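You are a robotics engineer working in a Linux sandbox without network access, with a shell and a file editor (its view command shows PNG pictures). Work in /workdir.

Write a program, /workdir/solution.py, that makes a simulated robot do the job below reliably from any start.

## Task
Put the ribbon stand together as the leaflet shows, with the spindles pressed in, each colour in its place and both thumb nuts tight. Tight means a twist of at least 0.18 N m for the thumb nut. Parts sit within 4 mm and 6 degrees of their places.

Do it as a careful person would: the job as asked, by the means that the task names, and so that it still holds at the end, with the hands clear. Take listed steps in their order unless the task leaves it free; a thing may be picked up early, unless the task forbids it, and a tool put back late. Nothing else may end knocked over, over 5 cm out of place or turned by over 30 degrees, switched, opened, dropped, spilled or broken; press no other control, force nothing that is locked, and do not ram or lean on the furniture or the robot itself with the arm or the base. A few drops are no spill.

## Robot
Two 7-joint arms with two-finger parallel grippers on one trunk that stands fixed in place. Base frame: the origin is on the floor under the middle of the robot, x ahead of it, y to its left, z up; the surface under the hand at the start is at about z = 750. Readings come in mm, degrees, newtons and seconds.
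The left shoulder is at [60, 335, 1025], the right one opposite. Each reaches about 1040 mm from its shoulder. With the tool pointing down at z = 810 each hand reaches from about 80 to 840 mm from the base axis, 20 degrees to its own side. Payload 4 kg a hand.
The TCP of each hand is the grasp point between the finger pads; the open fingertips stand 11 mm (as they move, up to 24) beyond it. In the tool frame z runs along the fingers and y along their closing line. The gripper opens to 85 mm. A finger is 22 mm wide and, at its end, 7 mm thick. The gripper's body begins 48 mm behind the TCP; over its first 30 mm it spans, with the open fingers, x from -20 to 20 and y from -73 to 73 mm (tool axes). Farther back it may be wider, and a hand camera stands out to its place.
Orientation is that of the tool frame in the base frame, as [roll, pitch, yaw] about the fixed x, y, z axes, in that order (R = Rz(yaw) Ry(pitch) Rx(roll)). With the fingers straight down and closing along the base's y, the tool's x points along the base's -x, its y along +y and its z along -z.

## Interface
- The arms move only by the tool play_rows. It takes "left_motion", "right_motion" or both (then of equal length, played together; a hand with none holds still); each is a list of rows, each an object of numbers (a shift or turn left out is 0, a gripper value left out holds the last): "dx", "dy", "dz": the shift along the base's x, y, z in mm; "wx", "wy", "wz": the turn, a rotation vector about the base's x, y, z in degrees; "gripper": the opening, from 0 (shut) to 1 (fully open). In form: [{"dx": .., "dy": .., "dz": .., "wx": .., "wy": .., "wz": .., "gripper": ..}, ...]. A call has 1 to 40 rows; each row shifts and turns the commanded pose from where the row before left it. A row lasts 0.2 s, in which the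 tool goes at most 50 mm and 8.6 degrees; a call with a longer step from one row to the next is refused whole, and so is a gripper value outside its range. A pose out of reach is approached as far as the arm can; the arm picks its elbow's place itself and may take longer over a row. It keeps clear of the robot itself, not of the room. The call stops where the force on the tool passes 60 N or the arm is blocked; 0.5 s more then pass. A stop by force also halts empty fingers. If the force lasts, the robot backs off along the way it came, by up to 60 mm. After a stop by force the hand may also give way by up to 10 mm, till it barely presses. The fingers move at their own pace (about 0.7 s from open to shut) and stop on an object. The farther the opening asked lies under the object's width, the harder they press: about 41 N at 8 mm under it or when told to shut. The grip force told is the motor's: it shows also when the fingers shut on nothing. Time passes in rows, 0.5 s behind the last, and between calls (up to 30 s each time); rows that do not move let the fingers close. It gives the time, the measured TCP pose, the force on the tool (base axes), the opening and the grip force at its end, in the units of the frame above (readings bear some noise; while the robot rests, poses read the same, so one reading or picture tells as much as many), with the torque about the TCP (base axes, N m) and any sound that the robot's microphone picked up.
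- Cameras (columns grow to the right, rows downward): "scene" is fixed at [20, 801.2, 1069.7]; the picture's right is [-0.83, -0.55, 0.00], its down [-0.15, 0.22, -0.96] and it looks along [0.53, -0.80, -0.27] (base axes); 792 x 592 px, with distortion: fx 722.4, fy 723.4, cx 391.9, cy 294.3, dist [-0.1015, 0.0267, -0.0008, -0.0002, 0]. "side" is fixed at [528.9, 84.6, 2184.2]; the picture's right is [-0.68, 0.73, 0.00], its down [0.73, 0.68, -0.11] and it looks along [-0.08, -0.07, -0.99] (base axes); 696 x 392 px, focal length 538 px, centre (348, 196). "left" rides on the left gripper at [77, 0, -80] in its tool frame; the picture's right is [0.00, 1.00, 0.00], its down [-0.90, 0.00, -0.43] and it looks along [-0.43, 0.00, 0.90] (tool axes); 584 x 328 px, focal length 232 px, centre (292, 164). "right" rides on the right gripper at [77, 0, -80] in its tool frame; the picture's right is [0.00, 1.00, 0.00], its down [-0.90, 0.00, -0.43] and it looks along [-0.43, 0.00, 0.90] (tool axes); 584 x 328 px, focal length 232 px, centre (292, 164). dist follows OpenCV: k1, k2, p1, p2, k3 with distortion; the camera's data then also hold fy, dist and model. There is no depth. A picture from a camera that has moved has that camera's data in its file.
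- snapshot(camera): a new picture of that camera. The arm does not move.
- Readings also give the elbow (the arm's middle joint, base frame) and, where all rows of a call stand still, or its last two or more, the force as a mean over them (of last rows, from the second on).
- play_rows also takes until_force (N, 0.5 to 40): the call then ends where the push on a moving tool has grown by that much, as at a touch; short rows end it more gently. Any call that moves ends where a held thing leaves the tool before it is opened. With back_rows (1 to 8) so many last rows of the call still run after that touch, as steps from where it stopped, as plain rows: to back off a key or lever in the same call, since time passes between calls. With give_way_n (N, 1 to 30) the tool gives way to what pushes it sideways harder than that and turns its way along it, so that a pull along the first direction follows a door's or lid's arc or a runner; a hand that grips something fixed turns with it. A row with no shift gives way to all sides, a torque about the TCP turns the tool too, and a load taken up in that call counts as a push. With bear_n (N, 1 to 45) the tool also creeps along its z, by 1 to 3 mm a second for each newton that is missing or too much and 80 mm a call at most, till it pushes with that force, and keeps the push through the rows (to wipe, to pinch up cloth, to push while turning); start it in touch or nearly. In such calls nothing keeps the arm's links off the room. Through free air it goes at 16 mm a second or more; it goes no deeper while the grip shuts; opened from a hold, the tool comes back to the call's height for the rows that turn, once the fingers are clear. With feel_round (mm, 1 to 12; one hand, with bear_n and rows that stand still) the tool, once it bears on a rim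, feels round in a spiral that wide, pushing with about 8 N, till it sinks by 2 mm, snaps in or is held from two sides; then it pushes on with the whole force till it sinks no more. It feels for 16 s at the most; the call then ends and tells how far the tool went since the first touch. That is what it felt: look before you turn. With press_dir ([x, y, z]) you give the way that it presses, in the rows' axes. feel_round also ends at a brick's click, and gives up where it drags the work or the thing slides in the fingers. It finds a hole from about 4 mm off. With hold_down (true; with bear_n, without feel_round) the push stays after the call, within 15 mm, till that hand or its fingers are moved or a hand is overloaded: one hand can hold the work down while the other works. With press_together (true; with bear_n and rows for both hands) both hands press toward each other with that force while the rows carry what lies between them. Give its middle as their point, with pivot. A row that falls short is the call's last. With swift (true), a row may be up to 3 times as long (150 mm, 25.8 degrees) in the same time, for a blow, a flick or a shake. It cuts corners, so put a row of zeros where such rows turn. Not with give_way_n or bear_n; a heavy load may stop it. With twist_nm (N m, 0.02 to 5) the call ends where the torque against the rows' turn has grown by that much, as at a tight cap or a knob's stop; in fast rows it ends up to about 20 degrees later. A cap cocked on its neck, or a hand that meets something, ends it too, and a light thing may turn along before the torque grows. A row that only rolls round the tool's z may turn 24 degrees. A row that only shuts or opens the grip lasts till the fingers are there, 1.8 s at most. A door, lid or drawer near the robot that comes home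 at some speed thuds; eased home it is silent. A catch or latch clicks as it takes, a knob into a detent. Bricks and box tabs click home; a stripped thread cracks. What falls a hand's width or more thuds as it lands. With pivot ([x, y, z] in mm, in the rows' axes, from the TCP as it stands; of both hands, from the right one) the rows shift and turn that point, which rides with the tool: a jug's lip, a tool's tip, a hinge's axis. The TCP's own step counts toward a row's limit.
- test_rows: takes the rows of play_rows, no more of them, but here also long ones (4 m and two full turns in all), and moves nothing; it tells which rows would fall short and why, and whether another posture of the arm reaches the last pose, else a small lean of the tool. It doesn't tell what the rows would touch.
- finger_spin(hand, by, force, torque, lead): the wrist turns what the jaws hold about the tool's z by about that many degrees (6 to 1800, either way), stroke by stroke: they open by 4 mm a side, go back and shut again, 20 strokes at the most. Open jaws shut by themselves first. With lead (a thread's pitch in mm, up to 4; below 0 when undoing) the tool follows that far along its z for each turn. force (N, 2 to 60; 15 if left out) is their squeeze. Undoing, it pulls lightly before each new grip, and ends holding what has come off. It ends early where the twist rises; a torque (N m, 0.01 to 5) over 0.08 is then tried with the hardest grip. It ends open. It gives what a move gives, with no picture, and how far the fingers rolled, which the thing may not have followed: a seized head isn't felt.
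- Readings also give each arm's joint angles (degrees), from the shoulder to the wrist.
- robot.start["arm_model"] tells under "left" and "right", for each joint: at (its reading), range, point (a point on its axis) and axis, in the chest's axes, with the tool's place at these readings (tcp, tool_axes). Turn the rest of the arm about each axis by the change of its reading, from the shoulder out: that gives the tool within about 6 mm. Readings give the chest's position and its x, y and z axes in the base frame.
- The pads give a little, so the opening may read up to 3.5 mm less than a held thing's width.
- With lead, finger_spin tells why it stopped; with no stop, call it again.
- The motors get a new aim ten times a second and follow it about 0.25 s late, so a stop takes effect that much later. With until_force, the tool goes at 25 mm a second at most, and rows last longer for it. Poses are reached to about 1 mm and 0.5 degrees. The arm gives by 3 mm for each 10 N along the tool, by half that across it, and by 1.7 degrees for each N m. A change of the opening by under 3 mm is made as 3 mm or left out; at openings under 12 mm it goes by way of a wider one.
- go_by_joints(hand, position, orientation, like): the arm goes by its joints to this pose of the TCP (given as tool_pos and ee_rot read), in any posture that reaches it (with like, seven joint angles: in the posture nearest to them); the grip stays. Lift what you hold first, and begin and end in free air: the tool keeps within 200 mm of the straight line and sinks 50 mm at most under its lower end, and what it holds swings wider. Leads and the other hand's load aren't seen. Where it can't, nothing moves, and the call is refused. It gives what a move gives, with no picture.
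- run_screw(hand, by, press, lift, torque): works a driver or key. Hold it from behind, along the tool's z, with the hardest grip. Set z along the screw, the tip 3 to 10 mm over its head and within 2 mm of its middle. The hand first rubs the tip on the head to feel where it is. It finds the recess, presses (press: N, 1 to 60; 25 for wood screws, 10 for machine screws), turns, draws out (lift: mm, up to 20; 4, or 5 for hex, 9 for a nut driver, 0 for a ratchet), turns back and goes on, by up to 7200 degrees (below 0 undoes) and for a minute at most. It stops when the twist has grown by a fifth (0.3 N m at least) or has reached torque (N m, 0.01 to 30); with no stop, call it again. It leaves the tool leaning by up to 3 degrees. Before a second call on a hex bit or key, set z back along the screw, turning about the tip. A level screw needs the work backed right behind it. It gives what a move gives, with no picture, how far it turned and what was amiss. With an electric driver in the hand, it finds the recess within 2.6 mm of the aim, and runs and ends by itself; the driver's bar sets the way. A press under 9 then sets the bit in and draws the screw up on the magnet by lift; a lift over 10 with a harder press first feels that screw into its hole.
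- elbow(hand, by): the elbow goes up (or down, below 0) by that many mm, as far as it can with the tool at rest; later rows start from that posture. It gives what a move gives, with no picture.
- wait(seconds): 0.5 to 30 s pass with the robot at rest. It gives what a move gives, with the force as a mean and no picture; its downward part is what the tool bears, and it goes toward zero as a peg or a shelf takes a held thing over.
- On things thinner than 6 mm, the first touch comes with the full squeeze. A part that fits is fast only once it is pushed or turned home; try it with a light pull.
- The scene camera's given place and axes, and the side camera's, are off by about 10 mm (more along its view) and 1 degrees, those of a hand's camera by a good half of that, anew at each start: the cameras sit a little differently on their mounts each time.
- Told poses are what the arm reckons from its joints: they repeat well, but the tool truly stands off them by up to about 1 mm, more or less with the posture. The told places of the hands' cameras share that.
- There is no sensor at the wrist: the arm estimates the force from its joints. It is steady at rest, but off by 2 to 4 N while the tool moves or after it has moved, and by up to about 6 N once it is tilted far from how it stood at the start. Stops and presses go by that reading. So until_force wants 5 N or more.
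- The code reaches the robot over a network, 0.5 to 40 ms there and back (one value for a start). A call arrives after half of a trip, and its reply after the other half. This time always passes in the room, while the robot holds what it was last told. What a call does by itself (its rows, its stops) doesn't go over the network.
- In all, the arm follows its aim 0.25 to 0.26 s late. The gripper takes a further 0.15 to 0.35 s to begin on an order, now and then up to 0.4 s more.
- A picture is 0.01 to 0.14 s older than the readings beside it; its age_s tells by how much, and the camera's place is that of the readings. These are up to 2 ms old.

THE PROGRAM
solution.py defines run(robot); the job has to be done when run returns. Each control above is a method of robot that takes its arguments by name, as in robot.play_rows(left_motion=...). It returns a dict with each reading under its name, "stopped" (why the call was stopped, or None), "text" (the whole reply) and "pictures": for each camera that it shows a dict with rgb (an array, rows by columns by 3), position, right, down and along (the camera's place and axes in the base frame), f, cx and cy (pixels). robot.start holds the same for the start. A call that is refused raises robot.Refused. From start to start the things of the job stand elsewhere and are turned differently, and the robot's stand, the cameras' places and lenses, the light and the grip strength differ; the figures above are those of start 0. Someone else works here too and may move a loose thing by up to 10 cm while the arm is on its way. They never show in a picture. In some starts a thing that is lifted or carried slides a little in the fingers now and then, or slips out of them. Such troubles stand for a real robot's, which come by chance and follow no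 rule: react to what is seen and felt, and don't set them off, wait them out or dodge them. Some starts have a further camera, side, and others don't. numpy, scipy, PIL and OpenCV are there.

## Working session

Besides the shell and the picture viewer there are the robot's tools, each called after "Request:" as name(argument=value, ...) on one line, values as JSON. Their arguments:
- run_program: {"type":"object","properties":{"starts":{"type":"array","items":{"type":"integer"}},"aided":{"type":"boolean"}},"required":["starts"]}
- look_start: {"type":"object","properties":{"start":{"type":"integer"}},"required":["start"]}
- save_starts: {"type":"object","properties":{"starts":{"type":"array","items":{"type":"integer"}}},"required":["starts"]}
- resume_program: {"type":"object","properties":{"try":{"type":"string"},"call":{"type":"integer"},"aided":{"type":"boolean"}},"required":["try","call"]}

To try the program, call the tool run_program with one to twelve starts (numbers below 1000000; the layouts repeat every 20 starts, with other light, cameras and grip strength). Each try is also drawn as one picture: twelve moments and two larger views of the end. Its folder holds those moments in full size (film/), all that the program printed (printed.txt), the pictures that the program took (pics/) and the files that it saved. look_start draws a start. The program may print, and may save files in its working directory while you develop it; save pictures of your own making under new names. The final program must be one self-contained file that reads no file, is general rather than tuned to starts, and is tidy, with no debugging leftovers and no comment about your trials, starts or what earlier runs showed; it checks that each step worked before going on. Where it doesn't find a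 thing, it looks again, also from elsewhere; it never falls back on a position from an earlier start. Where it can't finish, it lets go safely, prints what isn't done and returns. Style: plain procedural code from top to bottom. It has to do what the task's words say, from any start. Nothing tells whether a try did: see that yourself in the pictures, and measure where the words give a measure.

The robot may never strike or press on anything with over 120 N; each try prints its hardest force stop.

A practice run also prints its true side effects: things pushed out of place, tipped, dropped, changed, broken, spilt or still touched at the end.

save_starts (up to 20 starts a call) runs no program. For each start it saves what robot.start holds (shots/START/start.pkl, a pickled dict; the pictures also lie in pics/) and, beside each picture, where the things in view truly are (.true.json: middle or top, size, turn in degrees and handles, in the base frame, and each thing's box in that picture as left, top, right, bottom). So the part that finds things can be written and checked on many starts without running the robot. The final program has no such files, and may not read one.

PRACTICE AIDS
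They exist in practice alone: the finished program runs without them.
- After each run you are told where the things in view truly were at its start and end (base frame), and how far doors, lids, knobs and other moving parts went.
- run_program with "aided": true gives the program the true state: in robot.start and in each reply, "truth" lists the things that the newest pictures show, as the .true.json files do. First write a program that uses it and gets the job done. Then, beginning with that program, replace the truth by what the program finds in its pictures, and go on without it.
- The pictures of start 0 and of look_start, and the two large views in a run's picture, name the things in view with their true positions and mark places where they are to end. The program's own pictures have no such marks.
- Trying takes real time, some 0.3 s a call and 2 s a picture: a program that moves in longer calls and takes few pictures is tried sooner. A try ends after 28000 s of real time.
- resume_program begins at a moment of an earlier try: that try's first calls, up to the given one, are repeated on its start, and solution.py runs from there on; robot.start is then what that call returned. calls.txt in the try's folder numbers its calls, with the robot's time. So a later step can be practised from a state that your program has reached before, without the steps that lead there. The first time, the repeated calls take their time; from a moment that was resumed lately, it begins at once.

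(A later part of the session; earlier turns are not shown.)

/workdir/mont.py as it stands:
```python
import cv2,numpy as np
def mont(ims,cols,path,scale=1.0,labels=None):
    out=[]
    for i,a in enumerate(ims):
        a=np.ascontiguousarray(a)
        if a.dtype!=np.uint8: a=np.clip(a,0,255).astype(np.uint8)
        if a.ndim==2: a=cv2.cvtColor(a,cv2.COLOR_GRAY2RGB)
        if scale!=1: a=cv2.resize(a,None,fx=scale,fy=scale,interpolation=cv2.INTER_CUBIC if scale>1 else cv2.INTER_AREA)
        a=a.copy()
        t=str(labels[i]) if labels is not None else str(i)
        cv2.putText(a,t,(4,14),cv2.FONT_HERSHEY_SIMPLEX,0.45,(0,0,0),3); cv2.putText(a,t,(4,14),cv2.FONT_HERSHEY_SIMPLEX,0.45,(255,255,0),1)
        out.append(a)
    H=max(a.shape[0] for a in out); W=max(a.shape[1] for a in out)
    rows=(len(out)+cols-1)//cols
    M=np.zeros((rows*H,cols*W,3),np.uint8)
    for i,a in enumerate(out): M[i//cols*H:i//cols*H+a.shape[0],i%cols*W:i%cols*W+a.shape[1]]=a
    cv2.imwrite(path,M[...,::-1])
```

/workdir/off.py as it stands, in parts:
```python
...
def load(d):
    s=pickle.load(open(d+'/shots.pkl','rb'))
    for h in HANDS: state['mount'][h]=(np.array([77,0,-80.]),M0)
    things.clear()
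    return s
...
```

```bash
cd /workdir && ls runs/028_start178/pics/*.png | xargs -n1 basename | tr '\n' ' '; echo; grep -n snapshot runs/028_start178/calls.txt | awk -F: '{print $2}' | awk '{printf "%s:%s ", $1,$2}'; echo; grep -n finger_spin runs/028_start178/calls.txt; cat runs/028_start178/pics/003_left.json; cat src/z_dev.py
```

```text
000_left.png 000_right.png 000_scene.png 000_side.png 003_left.png 006_right.png 008_left.png 011_left.png 013_left.png 016_left.png 018_left.png 021_right.png 023_right.png 026_right.png 028_right.png 031_right.png 037_left.png 040_left.png 049_left.png 052_left.png 064_left.png 066_left.png 070_left.png 078_left.png 083_left.png 085_left.png 088_left.png 090_left.png 092_left.png 095_left.png 097_left.png 101_right.png 104_right.png 112_right.png 116_right.png 126_right.png 129_left.png 133_left.png 141_left.png 144_left.png 154_left.png 156_left.png 159_left.png 167_left.png 175_left.png 178_right.png 181_right.png 189_right.png 197_right.png 200_left.png 203_left.png 211_left.png 219_left.png 222_right.png 225_right.png 233_right.png 240_right.png 244_left.png 247_left.png 254_left.png 262_left.png 265_right.png 268_right.png 276_right.png 283_right.png 286_left.png 289_left.png 297_left.png 304_left.png 308_right.png 311_right.png 318_right.png 325_right.png 328_right.png 331_right.png 338_right.png 345_right.png 349_left.png 352_left.png 359_left.png 369_left.png 372_right.png 375_right.png 382_right.png 385_right.png 400_right.png 402_right.png 404_right.png 407_right.png 415_right.png 418_right.png 425_right.png 428_left.png 431_left.png 439_left.png 442_left.png 449_left.png 451_left.png 463_left.png 466_left.png 477_right.png 479_right.png 481_right.png 483_right.png 487_left.png 489_left.png 491_left.png 493_left.png 496_right.png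 498_right.png 500_right.png 502_right.png 505_right.png 507_right.png 509_right.png 511_right.png 514_left.png 516_left.png 518_left.png 520_left.png 523_right.png 526_right.png 528_right.png 530_right.png 532_right.png 534_right.png 536_right.png 538_right.png 540_right.png 542_right.png 544_right.png 546_right.png 549_right.png 551_right.png 553_right.png 555_right.png 558_left.png 560_left.png 562_left.png 564_left.png 567_right.png 569_right.png 572_right.png 574_right.png 576_right.png 578_right.png 580_right.png 582_right.png 585_left.png 587_left.png 589_left.png 591_left.png 595_right.png 597_right.png 599_right.png 601_right.png 603_right.png 605_right.png 607_right.png 609_right.png 611_right.png 613_right.png 615_right.png 617_right.png 621_left.png 623_left.png 625_left.png 627_left.png 630_right.png 632_right.png 634_right.png 636_right.png 638_right.png 640_right.png 642_right.png 644_right.png 648_left.png 650_left.png 652_left.png 654_left.png 657_right.png 659_right.png 661_right.png 663_right.png 665_right.png 667_right.png 669_right.png 671_right.png 674_right.png 676_right.png 678_right.png 680_right.png 682_right.png 684_right.png 686_right.png 688_right.png 691_left.png 693_left.png 695_left.png 697_left.png 700_right.png 702_right.png 704_right.png 707_right.png 709_right.png 711_right.png 713_right.png 715_right.png 718_left.png 720_left.png 722_left.png 724_left.png 727_right.png 729_right.png 731_right.png 734_right.png 736_right.png 738_right.png 740_right.png 742_right.png 744_right.png 746_right.png 748_right.png 750_right.png 753_left.png 755_left.png 757_left.png 759_left.png 763_right.png 765_right.png 767_right.png 769_right.png 771_right.png 773_right.png 775_right.png 777_right.png 780_left.png 782_left.png 784_left.png 786_left.png 789_right.png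 791_right.png 793_right.png 795_right.png 798_right.png 800_right.png 802_right.png 804_right.png 806_right.png 808_right.png 810_right.png 812_right.png 
2:8.5 4:18.3 6:21.5 8:24.2 10:27.1 12:29.7 14:33.7 16:36.5 18:39.2 20:42.0 22:44.5 24:48.0 28:75.8 31:78.2 38:89.7 41:94.1 50:106.8 52:111.1 55:112.9 62:125.3 66:129.3 68:131.8 70:134.2 72:138.9 74:140.8 76:144.1 78:146.1 81:183.1 84:185.3 91:197.1 94:201.3 103:213.6 106:221.2 109:223.3 116:236.3 119:240.7 128:253.8 130:257.7 133:260.9 140:272.0 147:283.5 150:290.0 153:293.1 160:304.7 167:315.6 170:322.8 173:326.1 180:337.7 187:348.2 190:355.2 193:358.1 200:370.2 207:379.9 210:387.6 213:390.3 220:401.1 227:411.8 230:419.2 233:422.1 240:432.8 247:443.5 250:450.0 253:452.9 260:464.0 267:473.4 270:480.5 273:483.7 280:494.5 287:504.0 289:507.4 292:510.2 299:521.1 306:531.2 309:538.9 312:541.8 319:553.0 328:564.6 331:573.0 334:575.9 341:586.5 344:590.6 358:607.7 360:611.7 362:617.4 365:620.3 372:630.1 375:632.4 382:640.3 385:648.1 388:651.0 395:661.0 398:663.2 405:670.1 407:671.9 416:872.8 419:875.6 430:894.6 432:896.6 434:899.9 436:901.9 439:922.8 441:924.7 443:928.0 445:930.0 448:947.5 450:949.4 452:952.8 454:954.7 456:970.3 458:972.2 460:975.6 462:977.5 465:996.8 467:998.8 469:1002.1 471:1003.9 474:1021.2 476:1023.2 478:1026.5 480:1028.5 482:1044.2 484:1046.1 486:1049.5 488:1051.4 490:1069.5 492:1071.5 494:1073.8 496:1075.7 498:1084.2 500:1086.1 502:1090.2 504:1092.2 507:1112.8 509:1114.7 511:1118.8 513:1120.8 516:1137.8 518:1139.8 520:1143.7 522:1145.8 524:1161.2 526:1163.0 528:1167.1 530:1168.9 533:1188.8 535:1190.8 537:1194.7 539:1196.7 542:1212.2 544:1214.2 546:1218.1 548:1220.0 550:1234.6 552:1236.5 554:1240.6 556:1242.6 558:1251.0 560:1252.9 562:1256.2 564:1258.2 567:1277.0 569:1278.9 571:1282.2 573:1284.2 576:1301.6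 578:1303.6 580:1306.9 582:1308.9 584:1324.5 586:1326.4 588:1329.8 590:1331.8 593:1352.4 595:1354.3 597:1357.7 599:1359.4 602:1377.0 604:1379.0 606:1382.3 608:1384.2 610:1400.1 612:1402.0 614:1405.4 616:1407.3 618:1424.9 620:1426.8 622:1429.2 624:1431.1 626:1436.2 628:1438.2 630:1442.3 632:1444.2 635:1467.3 637:1469.2 639:1473.2 641:1475.1 644:1494.0 646:1495.9 648:1499.8 650:1501.8 652:1518.7 654:1520.4 656:1524.4 658:1526.2 661:1548.5 663:1550.4 665:1554.3 667:1556.3 670:1574.6 672:1576.5 674:1580.5 676:1582.4 678:1599.2 680:1601.1 682:1605.1 684:1607.0 686:1612.6 688:1614.5 690:1617.8 692:1619.8 695:1641.0 697:1643.0 699:1646.3 701:1648.3 704:1666.8 706:1668.7 708:1672.0 710:1674.0 712:1690.3 714:1692.2 716:1695.6 718:1697.6 721:1718.8 723:1720.7 725:1724.1 727:1725.8 730:1743.9 732:1745.8 734:1749.2 736:1751.1 738:1768.0 740:1770.0 742:1773.3 744:1775.2 746:1792.9 748:1794.8 750:1797.2 752:1799.1 
410:410 739.9 s finger_spin
411:411 801.2 s finger_spin
412:412 867.1 s finger_spin
{"position": [575.2, 319.4, 1125.2], "right": [-0.0019, -1.0, -0.0042], "down": [-1.0, 0.0019, 0.0095], "along": [-0.0095, 0.0042, -1.0], "f": 231.7, "cx": 292.0, "cy": 164.0, "age_s": 0.099}

# ---- development logging (not part of the final program)
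import pickle as _pickle, time as _time, traceback as _tb, copy as _copy
np.set_printoptions(precision=1, suppress=True, linewidth=200)
_L, _S = [], []
def _log(*a):
    _L.append(f"{state['reading']['clock']:7.1f} " + ' '.join(map(str, a)))
def _wrap(name, before=None, after=None):
    f = globals()[name]
    def g(*a, **k):
        if before: before(*a, **k)
        r = f(*a, **k)
        if after: after(r, *a, **k)
        return r
    globals()[name] = g
def _extra():
    r = state['reading']
    return ' '.join(l for l in r['text'].split('\n') if not l.startswith(('clock', 'left_', 'right_', 'chest', 'left joints', 'right joints')))[:200]
def _moved(r, hand, poses, **k):
    rd = state['reading']
    _log('  move', hand[0], poses[-1], 'err', measured(hand) - poses[-1], 'F', rd[hand + '_ft_force'], 'o', opening(hand), 'el', np.round(rd[hand + '_joint angles']).astype(int), k.get('until_force', ''), _extra())
_wrap('move', after=_moved)
_wrap('plain_posture', after=lambda r, h, p: _moved(r, h, [p]))
_wrap('set_fingers', after=lambda r, h, w: _log('  fingers', h[0], w, '->', opening(h), 'Tz', state['reading'][h + '_torque'][2], _extra()))
_wrap('bear', after=lambda r, h, f, **k: _log('  bear', h[0], f, k, r, measured(h), _extra()))
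def _truth(thing):
    key = {'stand': 'base', 'bar': 'top bar'}.get(thing['kind'], thing['kind'])
    ts = [t for t in state.get('truth') or [] if key in t['name']]
    if not ts or 'at' not in thing: return ''
    h = {'stand': 137, 'spindle': 119, 'bar': 12, 'guide': 40}.get(thing['kind']) or SPOOL_HEIGHTS.get(thing['kind'], 14)
    c = thing['at'] + thing['axes'][:, 2] * h / 2
    t = min(ts, key=lambda t: np.linalg.norm(c - t['centre']))
    return f"vs truth {c - t['centre']} tilt {t.get('tilt')}"
def _look(hand):
    r = state['robot'].snapshot(camera=hand)
    p = r['pictures'][hand]
    state['truth'] = r.get('truth')
    _S.append(dict(p, cam=hand, truth=r.get('truth'), pose=measured(hand), opening=opening(hand), things=_copy.deepcopy(things), mount=dict(state['mount']), clock=state['reading']['clock'], tag=_tb.extract_stack()[-2].name))
    _log('  look', len(_S) - 1, hand[0], _S[-1]['tag'])
    return make_view(hand, p, measured(hand), opening(hand))
look = _look
_Q = [None]
_wrap('fit', after=lambda r, *a: _Q.__setitem__(0, f'q{r[0]:.2f} n{r[1]}'))
def _tilt(t): return round(math.degrees(math.acos(min(1, t['axes'][2, 2]))), 1)
_wrap('spot', after=lambda r, t, *a: _log(' spot', t['name'], r, t.get('at'), f"q{t.get('quality', 0):.2f}", _Q[0], _truth(t)))
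_wrap('spot_stand', after=lambda r, v: _log(' stand', r, things['stand']['at'], round(heading(things['stand']['axes'][:, 0]), 2), _Q[0], _truth(things['stand'])))
_G = [None]
_wrap('spot_in_hand', before=lambda t, v: _G.__setitem__(0, t['at']), after=lambda r, t, v: _log(' inhand', t['name'], r, 'shift', (t['at'] - _G[0]) @ tool_axes(v['pose']), 'tilt', _tilt(t), _Q[0], _truth(t)))
_wrap('calibrate', after=lambda r, h, v: _log(' calibrate', h, round(r, 2), state['mount'][h][0]))
_wrap('choose_grip', after=lambda r, t, *a: _log('PLAN', t['name'], r and dict(r, goal=r['goal'] and r['goal']['at'])))
_wrap('survey', after=lambda r: _log('SURVEY', r, [(t['name'], t['at'].round(), round(t['quality'], 2)) for t in things.values() if 'at' in t]))
_wrap('search', before=lambda t: _log('SEARCH', t['name']))
_wrap('take', after=lambda r, t, p: _log('TAKE', t['name'], t['state']))
_wrap('place', after=lambda r, t, p: _log('PLACE', t['name'], t['state'], t.get('fast', '')))
_wrap('seen_seated', after=lambda r, t, h: _log('SEATED', t['name'], r, t['state'], _Q[0], _truth(t)))
_wrap('spin_upright', after=lambda r, t, h: _log(' spin', r, measured(h), _extra()))
_wrap('felt_twists', after=lambda r, n, h, s: _log(' TWISTS', np.round(np.array(r) * 100).astype(int), round(np.mean(r), 3), opening(h)))
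_wrap('make_fast', after=lambda r, t: _log('FAST', t['name'], r))
_wrap('set_down', after=lambda r, t, *a: _log('SETDOWN', t['name'], t['state']))
_wrap('make_room', after=lambda r, t: _log('ROOM', t['name'], r))
_wrap('find_fallen', after=lambda r, k, *a: _log(' fallen', k, [(t['at'].round(), round(tilt_of(t)), round(t['quality'], 2), t['seen'], _truth(t)) for t in r[:2]]))
_run = run
def run(robot):
    try:
        _run(robot)
    except BaseException:
        _L.append(_tb.format_exc()); print(_tb.format_exc()[-600:])
    open('log.txt', 'w').write('\n'.join(_L) + '\n')
    _pickle.dump(_S, open('shots.pkl', 'wb'))
    print('clock', state['reading']['clock'], 'pictures', len(_S))
```

```bash
cd /workdir && cat src/c_find.py
```

```text
# ---------------------------------------------------------------- finding things

# The ranges of hue, saturation and brightness of each spool's label, taken relative to the flange beside it.
LABELS = dict(
    white=((-60, 300), (0, .13), (.98, 1.25)), black=((-60, 300), (0, .22), (.1, .48)), pink=((-48, -10), (.14, .5), (.7, 1.1)),
    red=((-9, 8), (.45, .85), (.55, 1.05)), brown=((10, 34), (.25, .65), (.3, .8)), orange=((14, 44), (.35, .9), (.8, 1.1)),
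    yellow=((44, 68), (.2, .85), (.85, 1.1)), green=((110, 155), (.28, .7), (.4, .9)), blue=((208, 238), (.38, .85), (.6, 1.05)),
    purple=((252, 288), (.3, .7), (.4, .95)))
LEAST_QUALITY = dict(stand=.4, bar=.45, guide=.5, spindle=.45, nut=.42, white=.35)


def spool_colour(thing, views):
    """The colour of the spool whose top lies where this thing's top does, or None if there is none."""
    circles = [np.r_[0, 0, SPOOL_HEIGHTS[thing['kind']]] + radius * ring(0, 0, 0, 1, .2)[:, :3] for radius in (24.8, 18.5, 3)]
    circles = [thing['at'] + circle @ thing['axes'].T for circle in circles]
    ratios = []
    for view in views:
        flange, label, hole = (sample(view['rgb'], project(view, circle)) for circle in circles)
        shown = [visible(circle, view, known_things([thing])) for circle in circles]
        both = shown[0] & shown[1]
        if both.mean() > .3:
            cream = np.median(flange[both], 0)
            has_hole = shown[2].mean() < .3 or thing['state'] == 'placed' or np.percentile(hole[shown[2]], 30) < .6 * cream.mean()
            if has_hole and cream.min() > max(60, .68 * cream.max()):
                ratios.append(np.median(label[both] / (flange[both] + 1), 0))
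    if not ratios:
        return None
    hue, saturation, brightness = colorsys.rgb_to_hsv(*np.median(ratios, 0))
    tint = ((hue * 360 + 60) % 360 - 60, saturation, brightness)
    return next((colour for colour, ranges in LABELS.items() if all(a <= x <= b for x, (a, b) in zip(tint, ranges))), None)


def looks_right(thing, views, expected=False):
    """Whether a fitted thing has edges and colours enough to be the real one. Where it is expected, less will do."""
    kind = thing['kind']
    if thing['quality'] < LEAST_QUALITY.get(kind, .45) - .12 * (expected and not is_upright(thing)) or thing['seen'] < 20:
        return False
    if kind in LABELS:
        colour = spool_colour(thing, views)
        least_without_colour = .55 - .12 * expected if is_lying(thing) else .6 if expected else 1
        return colour == kind or (colour is None and thing['quality'] > least_without_colour)
    probes = dict(stand=rectangle(0, 0, BASE_TOP, 48, 138), bar=rectangle(0, 0, 12, 10, 138), guide=rectangle(0, 0, 40, 1, 65),
                  nut=ring(0, 0, 14.3, 10), spindle=ring(0, 0, 119, 1))[kind]
    shown = colours_at(thing, probes, views)
    tints = [np.median(colours, 0) + 1 for colours in shown]
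    if kind in ('stand', 'bar'):
        return any(r > g > b and b < .8 * r for r, g, b in tints)
    if kind == 'nut':
        return any(b < .88 * min(r, g) and r > .95 * g for r, g, b in tints)
    return all(tint.min() > .6 * tint.max() for tint in tints) or kind == 'spindle'


def floor_under(thing, views):
    """The height of what a loose round thing stands on: the green table or a grey tray."""
    form = SHAPES[thing['kind']]
    shown = colours_at(thing, ring(0, 0, 0, max(rod[2] for rod in form['rods']) + 4), views)
    green = np.mean([np.mean(c[:, 2] < .75 * c[:, 1]) for c in shown]) if shown else 0
    return TABLE if green > .6 else TRAY


def settle(thing, views, kind, floor):
    """Refits a found thing as this kind on this floor, with its top on the same line of sight."""
    top = thing['at'] + UP * SHAPES[thing['kind']]['edges'][:, 2].max()
    height = SHAPES[kind]['edges'][:, 2].max()
    places = [unproject(view, project(view, top), floor + height) for view in views if visible(top[None], view, [])[0]]
    thing.update(kind=kind, at=np.r_[np.mean(places or [top], 0)[:2], floor])
    thing['quality'], thing['seen'] = fit([thing], views, flat_moves(thing), 3)


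def find_spools(views, region, found):
    """Adds the upright spools in the region to those found so far, keeping the best seen one of each colour."""
    for thing in candidates('red', views, region, 9, [TRAY + 3]) + candidates('white', views, region, 9, [TRAY]):
        colour = spool_colour(thing, views) if thing['quality'] > .25 else None
        if colour and (colour == 'white') == (thing['kind'] == 'white'):
            settle(thing, views, colour, TRAY)
            if floor_under(thing, views) == TABLE:
                settle(thing, views, colour, TABLE)
            if looks_right(thing, views) and (colour not in found or weight(thing) > weight(found[colour])):
                found[colour] = thing
    return found


def find(kind, views, region, floors=None):
    """The upright things of a kind in the region that aren't known yet, the likeliest first."""
    if kind in SPOOL_HEIGHTS and not floors:
        return [found for colour, found in find_spools(views, region, {}).items() if colour == kind]
    found = candidates(kind, views, region, 2 if kind == 'stand' else 10, floors or [TABLE if kind in ('stand', 'bar') else TRAY])
    for thing in found:
        if kind == 'nut' and thing['quality'] > .25 and floor_under(thing, views) == TABLE:
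            settle(thing, views, kind, TABLE)
    return likeliest(found, views)


def cocked_spindles(views, region):
    """The ways in which a spindle that leans in the mouth of a free hole fits the views best."""
    found = []
    for spindle in (thing for thing in things.values() if thing['kind'] == 'spindle' and thing['state'] != 'placed'):
        mouth = np.r_[seated(spindle)['at'][:2], TABLE + BASE_TOP - 4]
        if region[0] < mouth[0] < region[1] and region[2] < mouth[1] < region[3]:
            for tilt, turn in itertools.product((9, 18, 27), range(0, 360, 24)):
                found.append(dict(kind='spindle', at=mouth, axes=about_z(turn) @ tipped(tilt), state='loose'))
                fit(found[-1:], views, [turn_about(found[-1], axis, mouth) for axis in found[-1]['axes'].T[:2]], 10)
                fit_freely(found[-1], views, 0)
    return found


def find_fallen(kind, views, region):
    """The things of a kind in the region that lean, lie or stand on the stand's base, the likeliest first."""
    found = find(kind, views, region, [TABLE + BASE_TOP])
    if kind == 'spindle':
        found += lying_spindles(views, region) + cocked_spindles(views, region)
    elif not SHAPES[kind]['boxes']:
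        found += candidates(kind, views, region, 6, TRAY + height_of(kind) / 2 + np.array([5, 15, 25, 35]), (10, 28, 46, 64))
        found += candidates(kind, views, region, 20, [TRAY + 27], [90]) if kind in SPOOL_HEIGHTS else []
    found = [thing for thing in found if thing['quality'] > .3 and thing['seen'] > 60]
    for thing in found:  # Edges that were there before anything fell don't count.
        thing['quality'] += .22 - max(.15, fit([dict(thing)], state['survey'], SLIDES[:2], 0)[0])
    return likeliest(found, views)


def likeliest(found, views):
    """Those of the found things that look right, the best fitting first. None may lie in a known thing, in the table, or so
    far behind the stand that it may be a drawing on the leaflet."""
    known = [middle_of(thing) for thing in known_things() if thing['kind'] != 'stand']
    found = [thing for thing in found if middle_of(thing)[0] < things['stand'].get('at', WORKSPACE[1:])[0] + 185]
    found = [thing for thing in found if all(np.linalg.norm((middle_of(thing) - middle) * [1, 1, .6]) > 15 for middle in known)]
    found = [thing for thing in found if bottom_and_top(thing)[0] > TABLE - 7 and looks_right(thing, views)]
    return sorted(found, key=weight, reverse=True)


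def around(point, reach):
    return (max(WORKSPACE[0], point[0] - reach), min(WORKSPACE[1], point[0] + reach),
            max(WORKSPACE[2], point[1] - reach), min(WORKSPACE[3], point[1] + reach))


def note(thing, found):
    thing.update(at=found['at'], axes=found['axes'], quality=found['quality'], state='loose')


def find_again(thing, views):
    """A list with the thing as the views show it about where it was last seen, or an empty one."""
    if 'at' not in thing:
        return []
    trial = dict(thing)
    trial['quality'], trial['seen'] = fit([trial], views, flat_moves(trial), 4)
    return [trial] if looks_right(trial, views, expected=True) else []


def spot(thing, views, region):
    """Finds a loose thing in the views: where it was last seen, or else upright in the region. Returns whether it did."""
    thing['state'] = 'lost'
    for found in (find_again(thing, views) or find(thing['kind'], views, region))[:1]:
        note(thing, found)
    return thing['state'] == 'loose'


def spot_stand(views):
    """Finds the stand, with all that is on it, in the views. Returns whether it did."""
    stand = things['stand']
    group = [stand] + [thing for thing in things.values() if thing['state'] == 'placed']
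    before, slides = dict(stand), SLIDES[:2] + [(0, 0, .5, 0, 0, 0)]

    def set_stand(place):
        stand.update(at=np.r_[place['at'][:2], TABLE], axes=place['axes'])
        for thing in group[1:]:
            thing.update(seated(thing))

    def fit_stand(place, span, least_seen):
        set_stand(place)
        quality, seen = fit(group, views, slides + flat_moves(stand)[2:], span)
        return quality * (seen > least_seen), seen, dict(stand)

    quality, seen, best = fit_stand(before, 4, 40)
    turn = wrapped(heading(best['axes'][:, 0]) - heading(before['axes'][:, 0]))
    if quality < .42:
        for thing in group:
            thing['state'] = 'lost'
        places = candidates('stand', views, around(before['at'], 280), 3, [TABLE])
        places = [place for place in places if np.linalg.norm(place['at'] - before['at']) < 130]
        for thing in group:
            thing['state'] = 'loose' if thing is stand else 'placed'
        quality, seen, best = max((fit_stand(place, 3, 100) for place in places), key=lambda entry: entry[0], default=(0, 0, None))
    elif abs(turn) < 2.5:  # The less a picture shows of the stand, the less it tells about a small turn.
        set_stand(dict(best, axes=about_z(-turn / (1 + (seen / 400) ** 2)) @ best['axes']))
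        fit(group, views, slides, 1)
        best = dict(stand)
    set_stand(before if quality < .42 else best)
    return quality >= .42


def fit_in_hand(thing, view, freedoms, span, slide=0, swing=0):
    """A copy of a held thing, slid down and swung in the fingers as given, then fitted to the view with these freedoms."""
    tool = tool_axes(view['pose'])
    pinch, turn = view['pose'][:3] + tool[:, 2] * 12, Rotation.from_rotvec(tool[:, 1] * swing, degrees=True).as_matrix()
    arm = turn @ (thing['at'] - pinch) - slide * UP
    trial = dict(thing, at=pinch + arm, axes=turn @ thing['axes'])
    size = max(60, np.linalg.norm(SHAPES[thing['kind']]['edges'][:, :3], axis=1).max())
    ways = dict(level=np.r_[np.cross(tool[:, 1], UP), 0, 0, 0], slide=np.r_[UP, 0, 0, 0],
                swing=np.r_[np.cross(tool[:, 1], arm), tool[:, 1]] / size)
    moves = [ways[freedom] for freedom in freedoms]
    sideways = [np.r_[tool[:, 1], 0, 0, 0], np.r_[np.cross(UP, arm), UP] / size / 2][:1 + is_long(thing)]
    fit([trial], [view], moves, span)
    trial['quality'], trial['seen'] = fit([trial], [view], moves + sideways, 1)
    return dict(trial, grip=((trial['at'] - view['pose'][:3]) @ tool, tool.T @ trial['axes']))


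def spot_in_hand(thing, view):
    """Measures how a held thing sits between the fingers. It is only taken to have slid or swung if that fits clearly better."""
    thing['state'], most_slide = 'lost', 28 if thing['kind'] == 'spindle' else GRIPS[thing['kind']][2] - 1
    best = fit_in_hand(thing, view, ['level' if view['pose'][4] < STEEP_LEAN else 'slide'], 4)
    slid = [fit_in_hand(thing, view, ['slide'], 3, slide) for slide in range(3, most_slide, 6)]
    most_swing = 98 if thing['kind'] == 'spindle' and not is_upright(thing['origin'][0]) and best['quality'] < .35 else 21
    swings = range(-most_swing, most_swing + 1, 7) if best['quality'] < .35 or thing['shifted'] else [0] * is_long(thing)
    for trials in slid, [fit_in_hand(thing, view, ['level', 'slide', 'swing'], 8, 0, swing) for swing in swings]:
        trial = max(trials, key=lambda trial: trial['quality'] * trial['seen'], default=best)
        turn = Rotation.from_matrix(trial['axes'].T @ best['axes'])
        change = max(abs(trial['at'][2] - best['at'][2]), math.degrees(turn.magnitude()))
        gain = (trial['quality'] * trial['seen'] - best['quality'] * best['seen']) / max(1, trial['seen'], best['seen'])
        clear = change > 2.5 and gain > .08 if thing['shifted'] else change > 4 and gain > .15
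        if clear and thing['at'][2] - trial['at'][2] < most_slide:
            best = dict(trial, shifted=True)
    thing.update(best if best['quality'] > .35 else {}, state='held')
    return best['quality'] > .35


def calibrate(hand, views):
    """Corrects the camera's mount till the spools stand at the same places in all views. Returns the misfit left."""
    offset, axes = state['mount'][hand]
    sightings = []
    for view in views:
        for thing in candidates('red', [view], WORKSPACE, 7, [TRAY + 3]):
            quality, seen = fit([thing], [view], SLIDES, 1)
            quality, seen = fit([thing], [view], SLIDES, 0)
            colour = spool_colour(thing, [view]) if quality > .55 and seen > 90 else None
            top = (thing['at'] + UP * SPOOL_HEIGHTS['red'] - view['eye']) @ view['axes']
            if colour not in (None, 'white') and np.linalg.norm(top) < 420:
                sightings.append((view, colour, top, TRAY + SPOOL_HEIGHTS[colour]))
    colours = np.array([s[1] for s in sightings])
    if len(sightings) < len(set(colours)) + 5:
        return math.inf

    def misfit(x):
        state['mount'][hand] = offset + x[:3], axes @ Rotation.from_rotvec(x[3:], degrees=True).as_matrix()
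        for view in views:
            place_camera(view, *state['mount'][hand])
        tops = [view['eye'] + view['axes'] @ top for view, _, top, _ in sightings]
        places = np.array([unproject(view, project(view, top), z)[:2] for (view, _, _, z), top in zip(sightings, tops)])
        places -= [places[colours == colour].mean(0) for colour in colours]
        heights = np.array([top[2] - s[3] for s, top in zip(sightings, tops)])
        return np.r_[places.ravel(), heights / 10, x[:3] / 20, x[3:] / 2]

    correction = least_squares(misfit, np.zeros(6), loss='soft_l1', f_scale=.4).x
    return float(np.median(np.abs(misfit(correction)[:2 * len(sightings)])))
```

```bash
cd /workdir && cat > pm.py <<'E'
import sys,cv2,glob,os
from mont import mont
run,lo,hi,cols,scale=sys.argv[1],int(sys.argv[2]),int(sys.argv[3]),int(sys.argv[4]),float(sys.argv[5])
fs=[f for f in sorted(glob.glob(f'runs/{run}/pics/*.png')) if lo<=int(os.path.basename(f)[:3])<=hi]
mont([cv2.imread(f)[...,::-1] for f in fs],cols,'m.png',scale,[os.path.basename(f)[:-4] for f in fs])
E
python3 pm.py 028_start178 425 483 3 0.9; cp m.png m1.png; python3 pm.py 028_start178 3 31 3 0.9
```

```text
(no output)
```

View /workdir/m1.png

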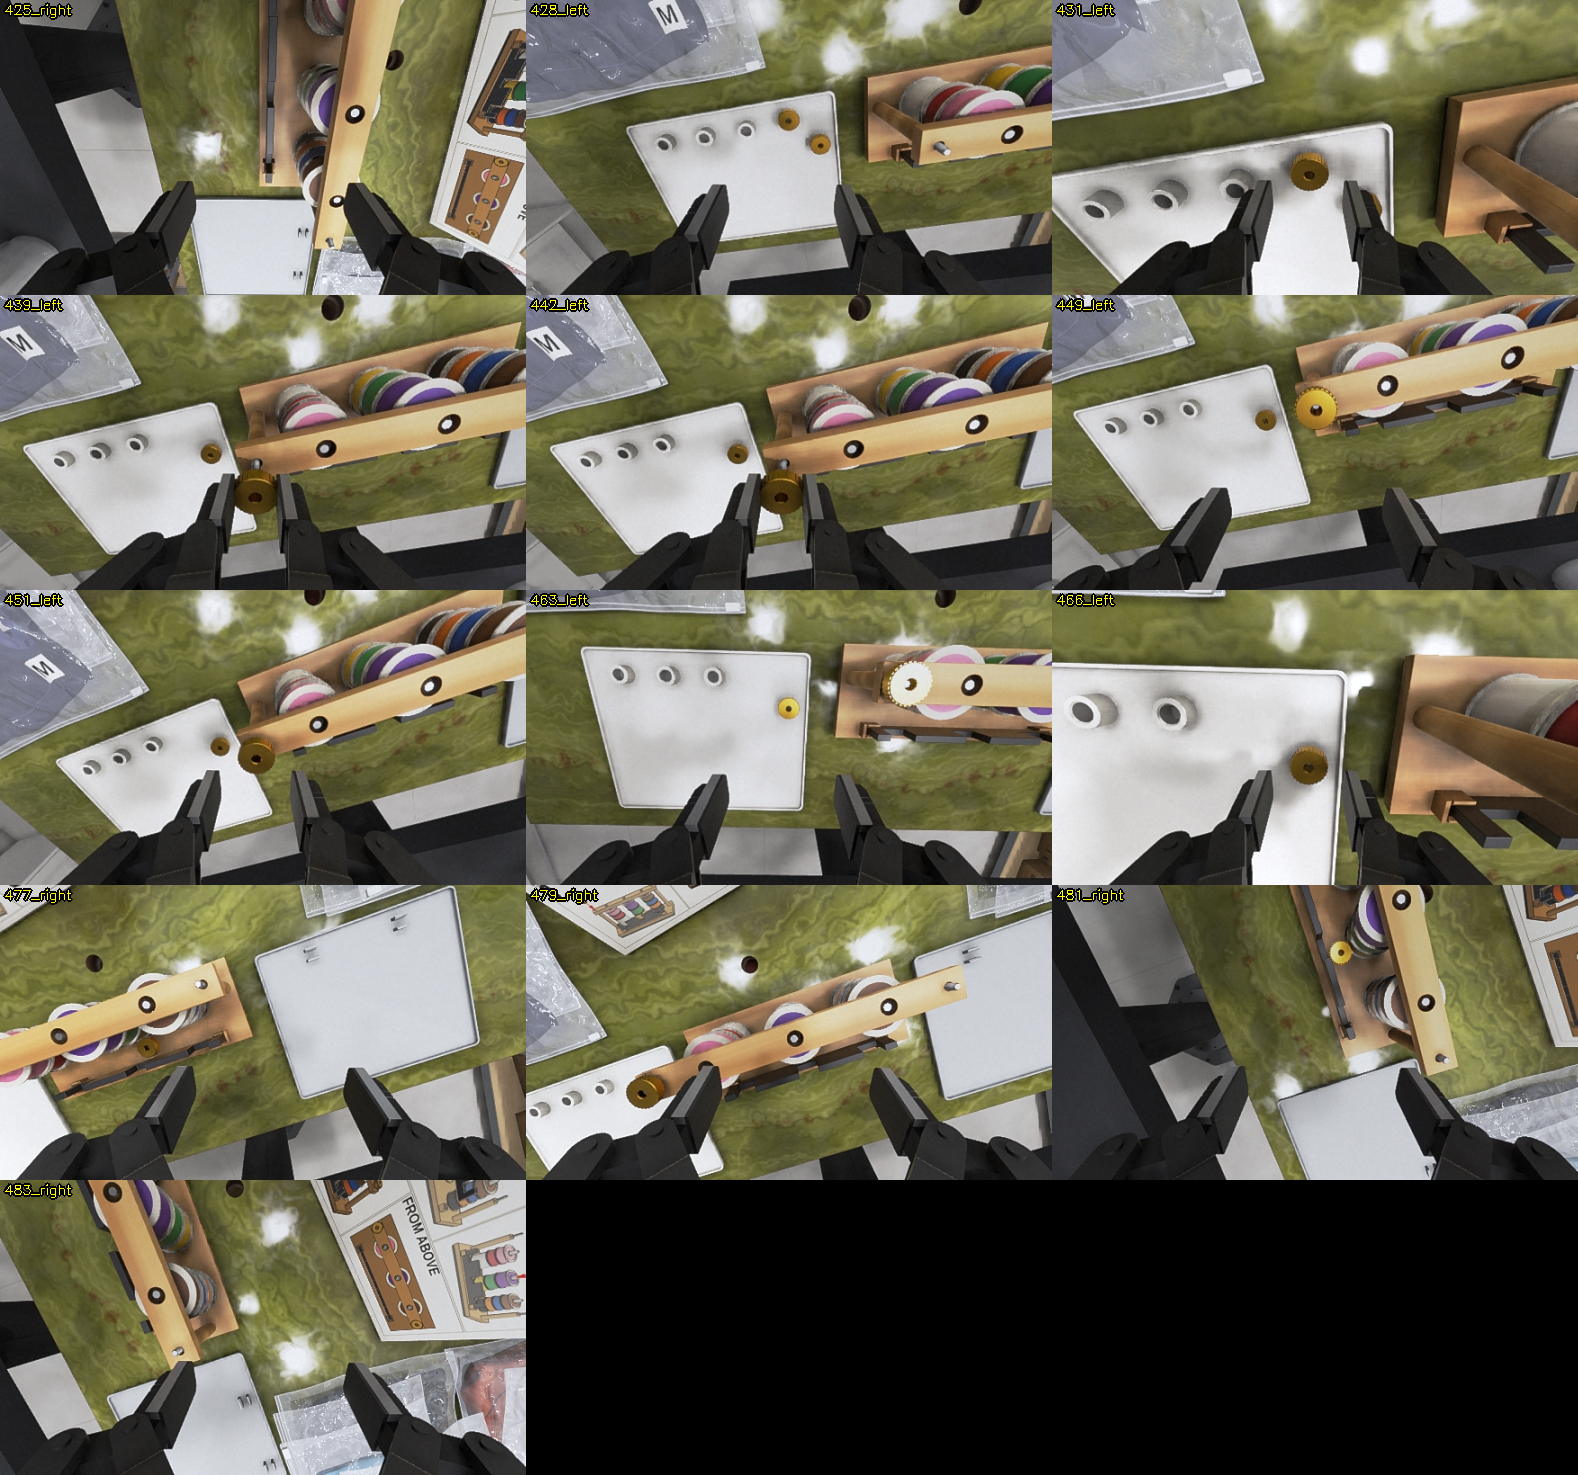

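View /workdir/m.png

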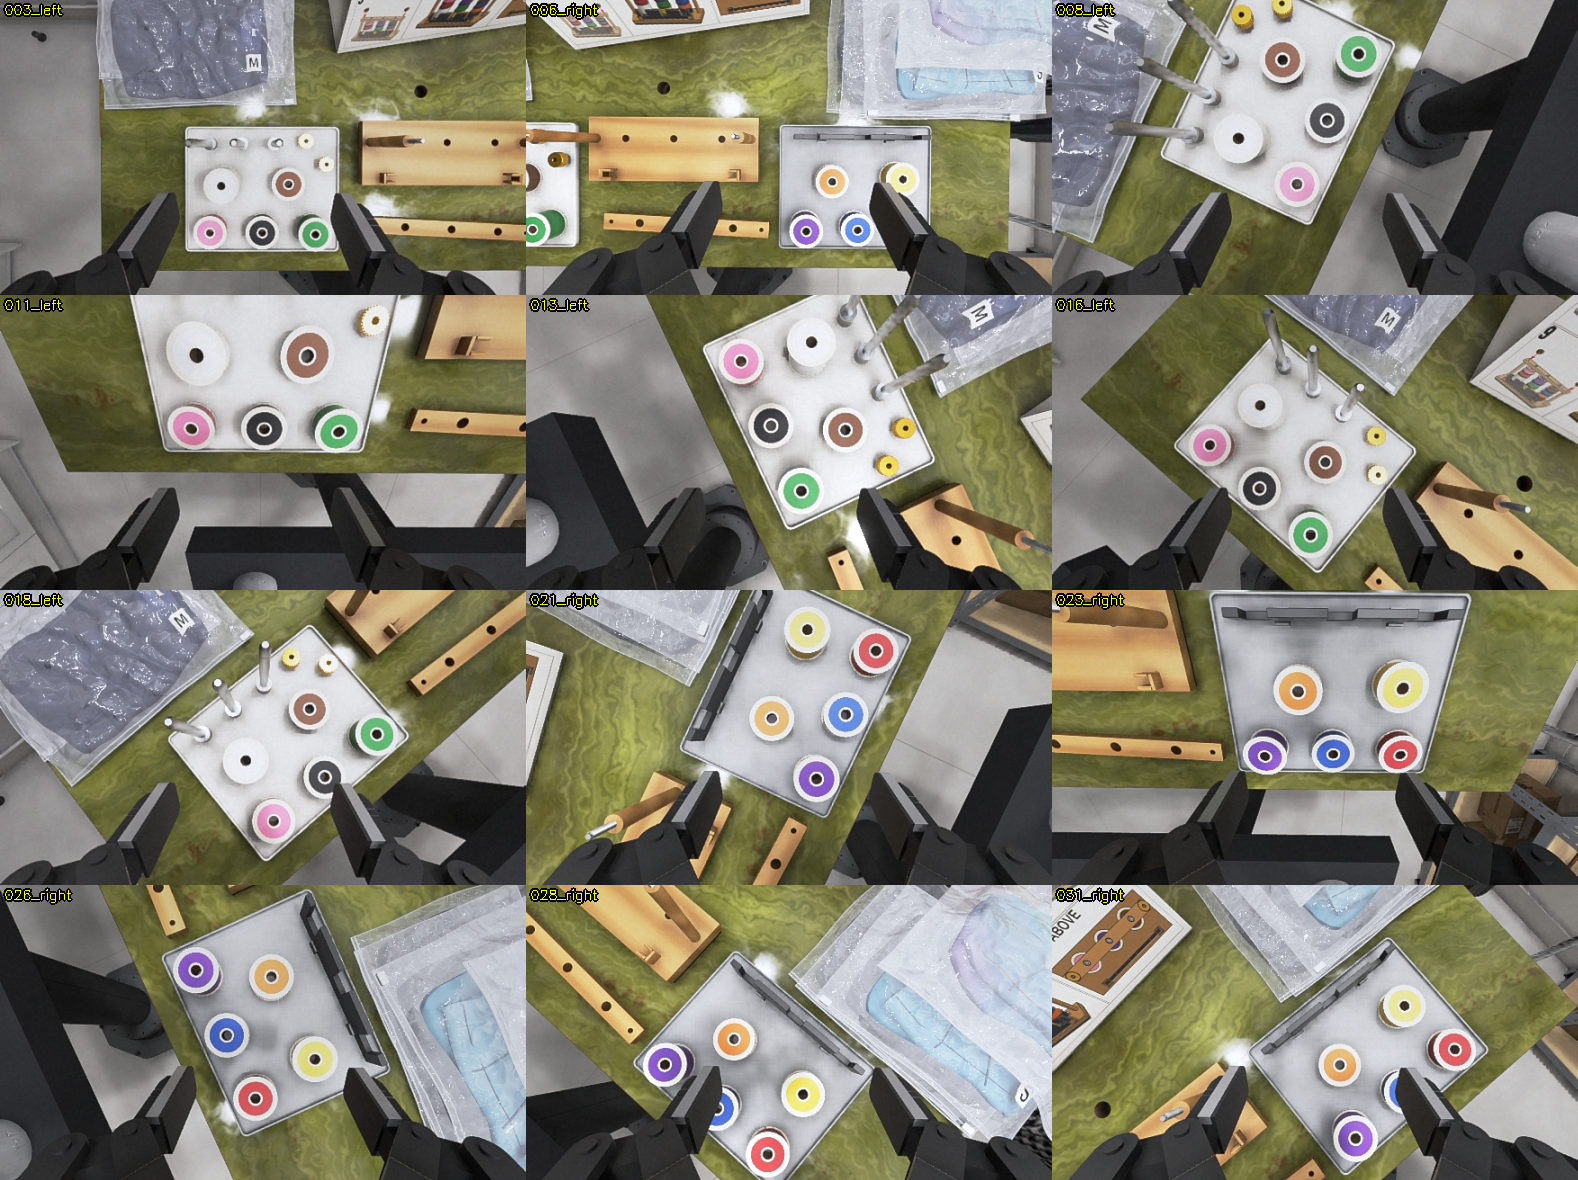

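```bash
cd /workdir && python3 - <<'E'
import glob,os,json
fs=sorted(glob.glob('runs/028_start175/pics/*.png'))[4:]
ts=[l.split()[1] for l in open('runs/028_start175/calls.txt') if 'snapshot' in l]
print(len(fs),len(ts))
out=[]
for f,t in zip(fs,ts):
    j=json.load(open(f[:-3]+'json')); p=j['position']
    out.append(f"{os.path.basename(f)[:5]}@{float(t):.0f}({p[0]:.0f},{p[1]:.0f},{p[2]:.0f})")
print(' '.join(out))
E
```

```text
271 271
003_l@8(576,320,1125) 006_r@18(577,-200,1124) 008_l@21(485,346,1035) 011_l@24(573,314,1010) 013_l@27(484,282,1036) 015_l@29(508,345,1022) 018_l@31(486,290,1035) 021_l@34(564,278,1010) 023_l@36(496,326,1031) 026_l@41(554,271,1053) 028_l@45(548,350,1052) 031_r@48(487,-286,1035) 033_r@50(576,-317,1010) 036_r@53(487,-348,1035) 038_r@56(559,-354,1052) 041_r@59(558,-282,1052) 047_l@87(680,313,1014) 050_l@89(699,308,995) 059_l@101(691,32,1070) 062_l@105(692,32,954) 077_l@121(685,31,1024) 080_l@125(665,393,1024) 083_l@128(698,393,1006) 091_l@140(694,-17,1080) 095_l@144(695,-17,963) 105_l@157(670,-15,1034) 108_l@161(634,287,1031) 110_l@164(564,225,1047) 112_l@166(701,343,1046) 114_l@169(582,362,1047) 117_l@171(699,226,1046) 120_l@204(556,238,1047) 122_l@206(690,358,1046) 124_l@210(570,374,1048) 126_l@211(692,240,1047) 130_r@246(578,-354,1046) 132_r@248(689,-214,1046) 134_r@251(564,-209,1047) 136_r@253(704,-321,1046) 140_l@291(532,-25,1047) 142_l@293(706,21,1047) 144_l@296(608,90,1048) 146_l@298(653,-84,1047) 149_l@332(458,239,1047) 151_l@333(542,356,1047) 153_l@337(465,368,1047) 155_l@338(541,239,1046) 159_r@369(471,-347,1047) 161_r@371(537,-212,1047) 163_r@374(450,-208,1046) 165_r@376(556,-318,1047) 169_l@412(378,-12,1048) 171_l@413(557,8,1048) 173_l@417(470,91,1048) 175_l@419(490,-88,1047) 178_l@451(630,286,1031) 180_l@455(637,391,1032) 182_l@457(612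,305,1047) 184_l@459(670,476,1047) 186_l@461(598,473,1048) 188_l@463(692,320,1047) 191_l@495(584,218,1048) 193_l@497(669,377,1047) 195_l@500(597,387,1047) 197_l@502(665,220,1047) 201_r@534(607,-365,1045) 203_r@536(665,-195,1046) 205_r@538(589,-191,1046) 207_r@540(683,-345,1046) 211_l@577(548,-54,1048) 213_l@579(696,48,1047) 215_l@581(638,89,1048) 217_l@583(620,-90,1047) 220_l@616(480,210,1047) 222_l@618(520,377,1047) 224_l@620(494,389,1047) 226_l@622(513,219,1047) 230_r@652(500,-364,1046) 232_r@654(512,-194,1047) 234_r@656(472,-184,1047) 236_r@658(535,-343,1046) 240_l@691(390,-44,1047) 242_l@693(552,37,1046) 244_l@695(499,86,1047) 246_l@697(458,-88,1046) 249_l@727(630,287,1031) 251_l@731(642,393,1031) 253_l@736(630,286,1031) 256_l@738(663,254,1012) 263_l@751(664,-122,1087) 266_l@755(665,-123,971) 279_l@771(635,-92,1040) 281_l@775(624,321,1014) 284_l@778(632,323,918) 291_l@789(685,24,1027) 298_l@800(675,27,1023) 301_r@807(653,-361,1014) 305_r@810(650,-359,903) 312_r@821(711,7,1014) 319_r@832(706,6,1024) 322_l@839(511,293,1024) 325_l@842(535,284,907) 333_l@854(677,-126,1017) 340_l@865(654,-111,1034) 343_r@872(524,-386,1024) 346_r@875(539,-377,906) 353_r@888(681,125,1016) 360_r@898(660,104,1033) 364_l@905(539,190,1014) 367_l@908(546,193,904) 374_l@919(699,-39,1014) 381_l@929(681,-35,1023) 384_r@937(625,-221,1013) 387_r@940(622,-221,896) 395_r@951(687,-26,1007) 402_r@962(679,-34,1024) 405_l@968(552,373,1014) 407_l@970(469,333,1048) 409_l@972(541,472,1047) 411_l@976(446,464,1048) 413_l@978(568,358,1048) 416_l@1011(626,230,1047) 418_l@1013(760,350,1047) 420_l@1016(640,368,1048) 422_l@1018(760,233,1047) 425_r@1053(646,-360,1047) 427_r@1056(760,-222,1046) 429_r@1059(636,-214,1047) 431_r@1061(772,-329,1046) 434_r@1094(680,-92,1047) 436_r@1095(702,54,1047) 438_r@1099(614,39,1047)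 440_r@1100(744,-25,1047) 443_l@1138(474,231,1047) 445_l@1140(611,349,1047) 447_l@1143(494,369,1048) 449_l@1145(610,232,1046) 451_l@1149(559,414,1014) 454_l@1151(498,315,1047) 456_l@1153(515,488,1047) 458_l@1156(470,488,1047) 460_l@1158(546,332,1047) 462_l@1190(653,213,1047) 464_l@1192(738,371,1047) 466_l@1194(667,381,1047) 468_l@1196(735,214,1046) 472_r@1231(676,-371,1046) 474_r@1233(736,-202,1047) 476_r@1236(661,-197,1047) 478_r@1238(751,-354,1046) 480_r@1270(712,-92,1046) 482_r@1272(702,89,1046) 484_r@1274(632,64,1046) 486_r@1276(776,-45,1046) 490_l@1313(502,212,1047) 492_l@1315(590,370,1046) 494_l@1317(519,382,1047) 496_l@1319(583,212,1047) 499_r@1353(528,-372,1048) 501_r@1355(585,-201,1047) 503_r@1357(510,-198,1047) 505_r@1359(604,-352,1046) 508_r@1392(574,-88,1046) 510_r@1394(542,89,1047) 512_r@1396(475,56,1047) 514_r@1398(631,-36,1047) 517_l@1435(524,344,1014) 519_l@1438(433,346,1047) 521_l@1440(555,455,1047) 523_l@1444(417,442,1047) 525_l@1446(576,380,1046) 528_l@1480(612,250,1047) 530_l@1482(772,331,1047) 532_l@1486(625,352,1047) 534_l@1488(773,254,1047) 536_l@1493(544,452,1014) 538_l@1496(469,333,1047) 540_l@1498(541,473,1047) 542_l@1501(445,465,1047) 544_l@1503(567,358,1046) 546_l@1537(626,230,1046) 548_l@1539(759,351,1048) 550_l@1542(641,368,1047) 552_l@1544(762,233,1047) 556_r@1579(646,-360,1047) 558_r@1581(761,-222,1047) 560_r@1584(636,-214,1048) 562_r@1586(773,-330,1047) 564_r@1619(680,-92,1047) 566_r@1621(702,54,1047) 568_r@1624(614,39,1047) 570_r@1626(745,-25,1046) 574_l@1663(476,231,1048) 576_l@1665(611,349,1047) 578_l@1669(492,368,1048) 580_l@1670(610,232,1046) 582_l@1675(511,477,1015) 584_l@1679(498,316,1048) 586_l@1681(516,487,1047) 588_l@1683(470,487,1048) 590_l@1685(546,333,1047) 592_l@1718(654,213,1047) 594_l@1719(738,371,1047) 596_l@1722(668,381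,1047) 598_l@1724(734,214,1046) 602_r@1759(675,-370,1047) 604_r@1761(737,-201,1046) 606_r@1763(662,-197,1048) 608_r@1765(751,-353,1046) 610_r@1798(712,-91,1046) 612_r@1800(703,88,1046) 614_r@1802(632,64,1047) 616_r@1804(775,-45,1046) 619_l@1840(502,212,1046) 621_l@1842(590,370,1047) 623_l@1844(519,382,1048) 625_l@1846(583,213,1047) 629_r@1880(527,-371,1047) 631_r@1882(584,-201,1047) 633_r@1885(509,-197,1047) 635_r@1887(603,-352,1047) 637_r@1919(573,-88,1047) 639_r@1921(542,89,1046) 641_r@1924(475,56,1047) 643_r@1925(630,-35,1047) 646_l@1964(485,332,1014) 649_l@1966(490,331,897) 657_l@1978(676,18,1007) 664_l@1987(655,38,1024) 666_l@1989(679,67,1024) 668_l@1992(676,104,1024) 671_r@1999(549,-188,1014) 674_r@2002(546,-188,904) 681_r@2013(701,38,1013) 688_r@2022(682,26,1023) 690_r@2026(548,-271,1013) 693_r@2028(544,-270,897) 700_r@2039(684,-25,1007) 707_r@2049(675,-38,1024) 710_l@2056(593,247,1024) 712_l@2058(492,207,1047) 714_l@2060(633,319,1047) 716_l@2064(516,343,1047) 718_l@2066(626,201,1047) 720_l@2069(600,267,1024) 723_l@2072(625,274,907) 731_l@2084(683,-121,1017) 738_l@2093(650,-102,1033) 741_r@2101(641,-237,1013) 744_r@2104(639,-279,916) 751_r@2114(574,34,1033) 754_r@2118(573,39,929) 768_r@2136(461,72,1024) 770_r@2140(571,106,1024) 772_r@2144(471,88,1014) 775_r@2147(469,86,885) 782_r@2157(633,77,1006) 785_r@2159(635,76,1006) 792_r@2167(566,44,1023) 795_l@2175(708,219,1014) 798_l@2178(711,225,890) 805_l@2187(707,115,1008) 808_l@2189(708,116,1008) 816_l@2196(664,120,1024) 818_l@2198(706,105,1027) 828_l@2395(600,199,1030) 831_l@2398(642,206,908) 838_l@2409(679,-152,1027) 841_l@2411(679,-153,1027) 849_l@2424(628,-137,1043) 852_r@2431(706,-107,1026)
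```

```bash
cd /workdir && cat > pm2.py <<'E'
import sys,cv2,glob,os
from mont import mont
run,cols,scale=sys.argv[1],int(sys.argv[2]),float(sys.argv[3])
fs=[glob.glob(f'runs/{run}/pics/{int(i):03d}_*.png')[0] for i in sys.argv[4:]]
mont([cv2.imread(f)[...,::-1] for f in fs],cols,'m.png',scale,[os.path.basename(f)[:-4] for f in fs])
E
python3 pm2.py 028_start175 3 0.9 8 11 13 26 28 108 178 180 249 251 253 256 405 451 517 536 582 646
```

```text
(no output)
```

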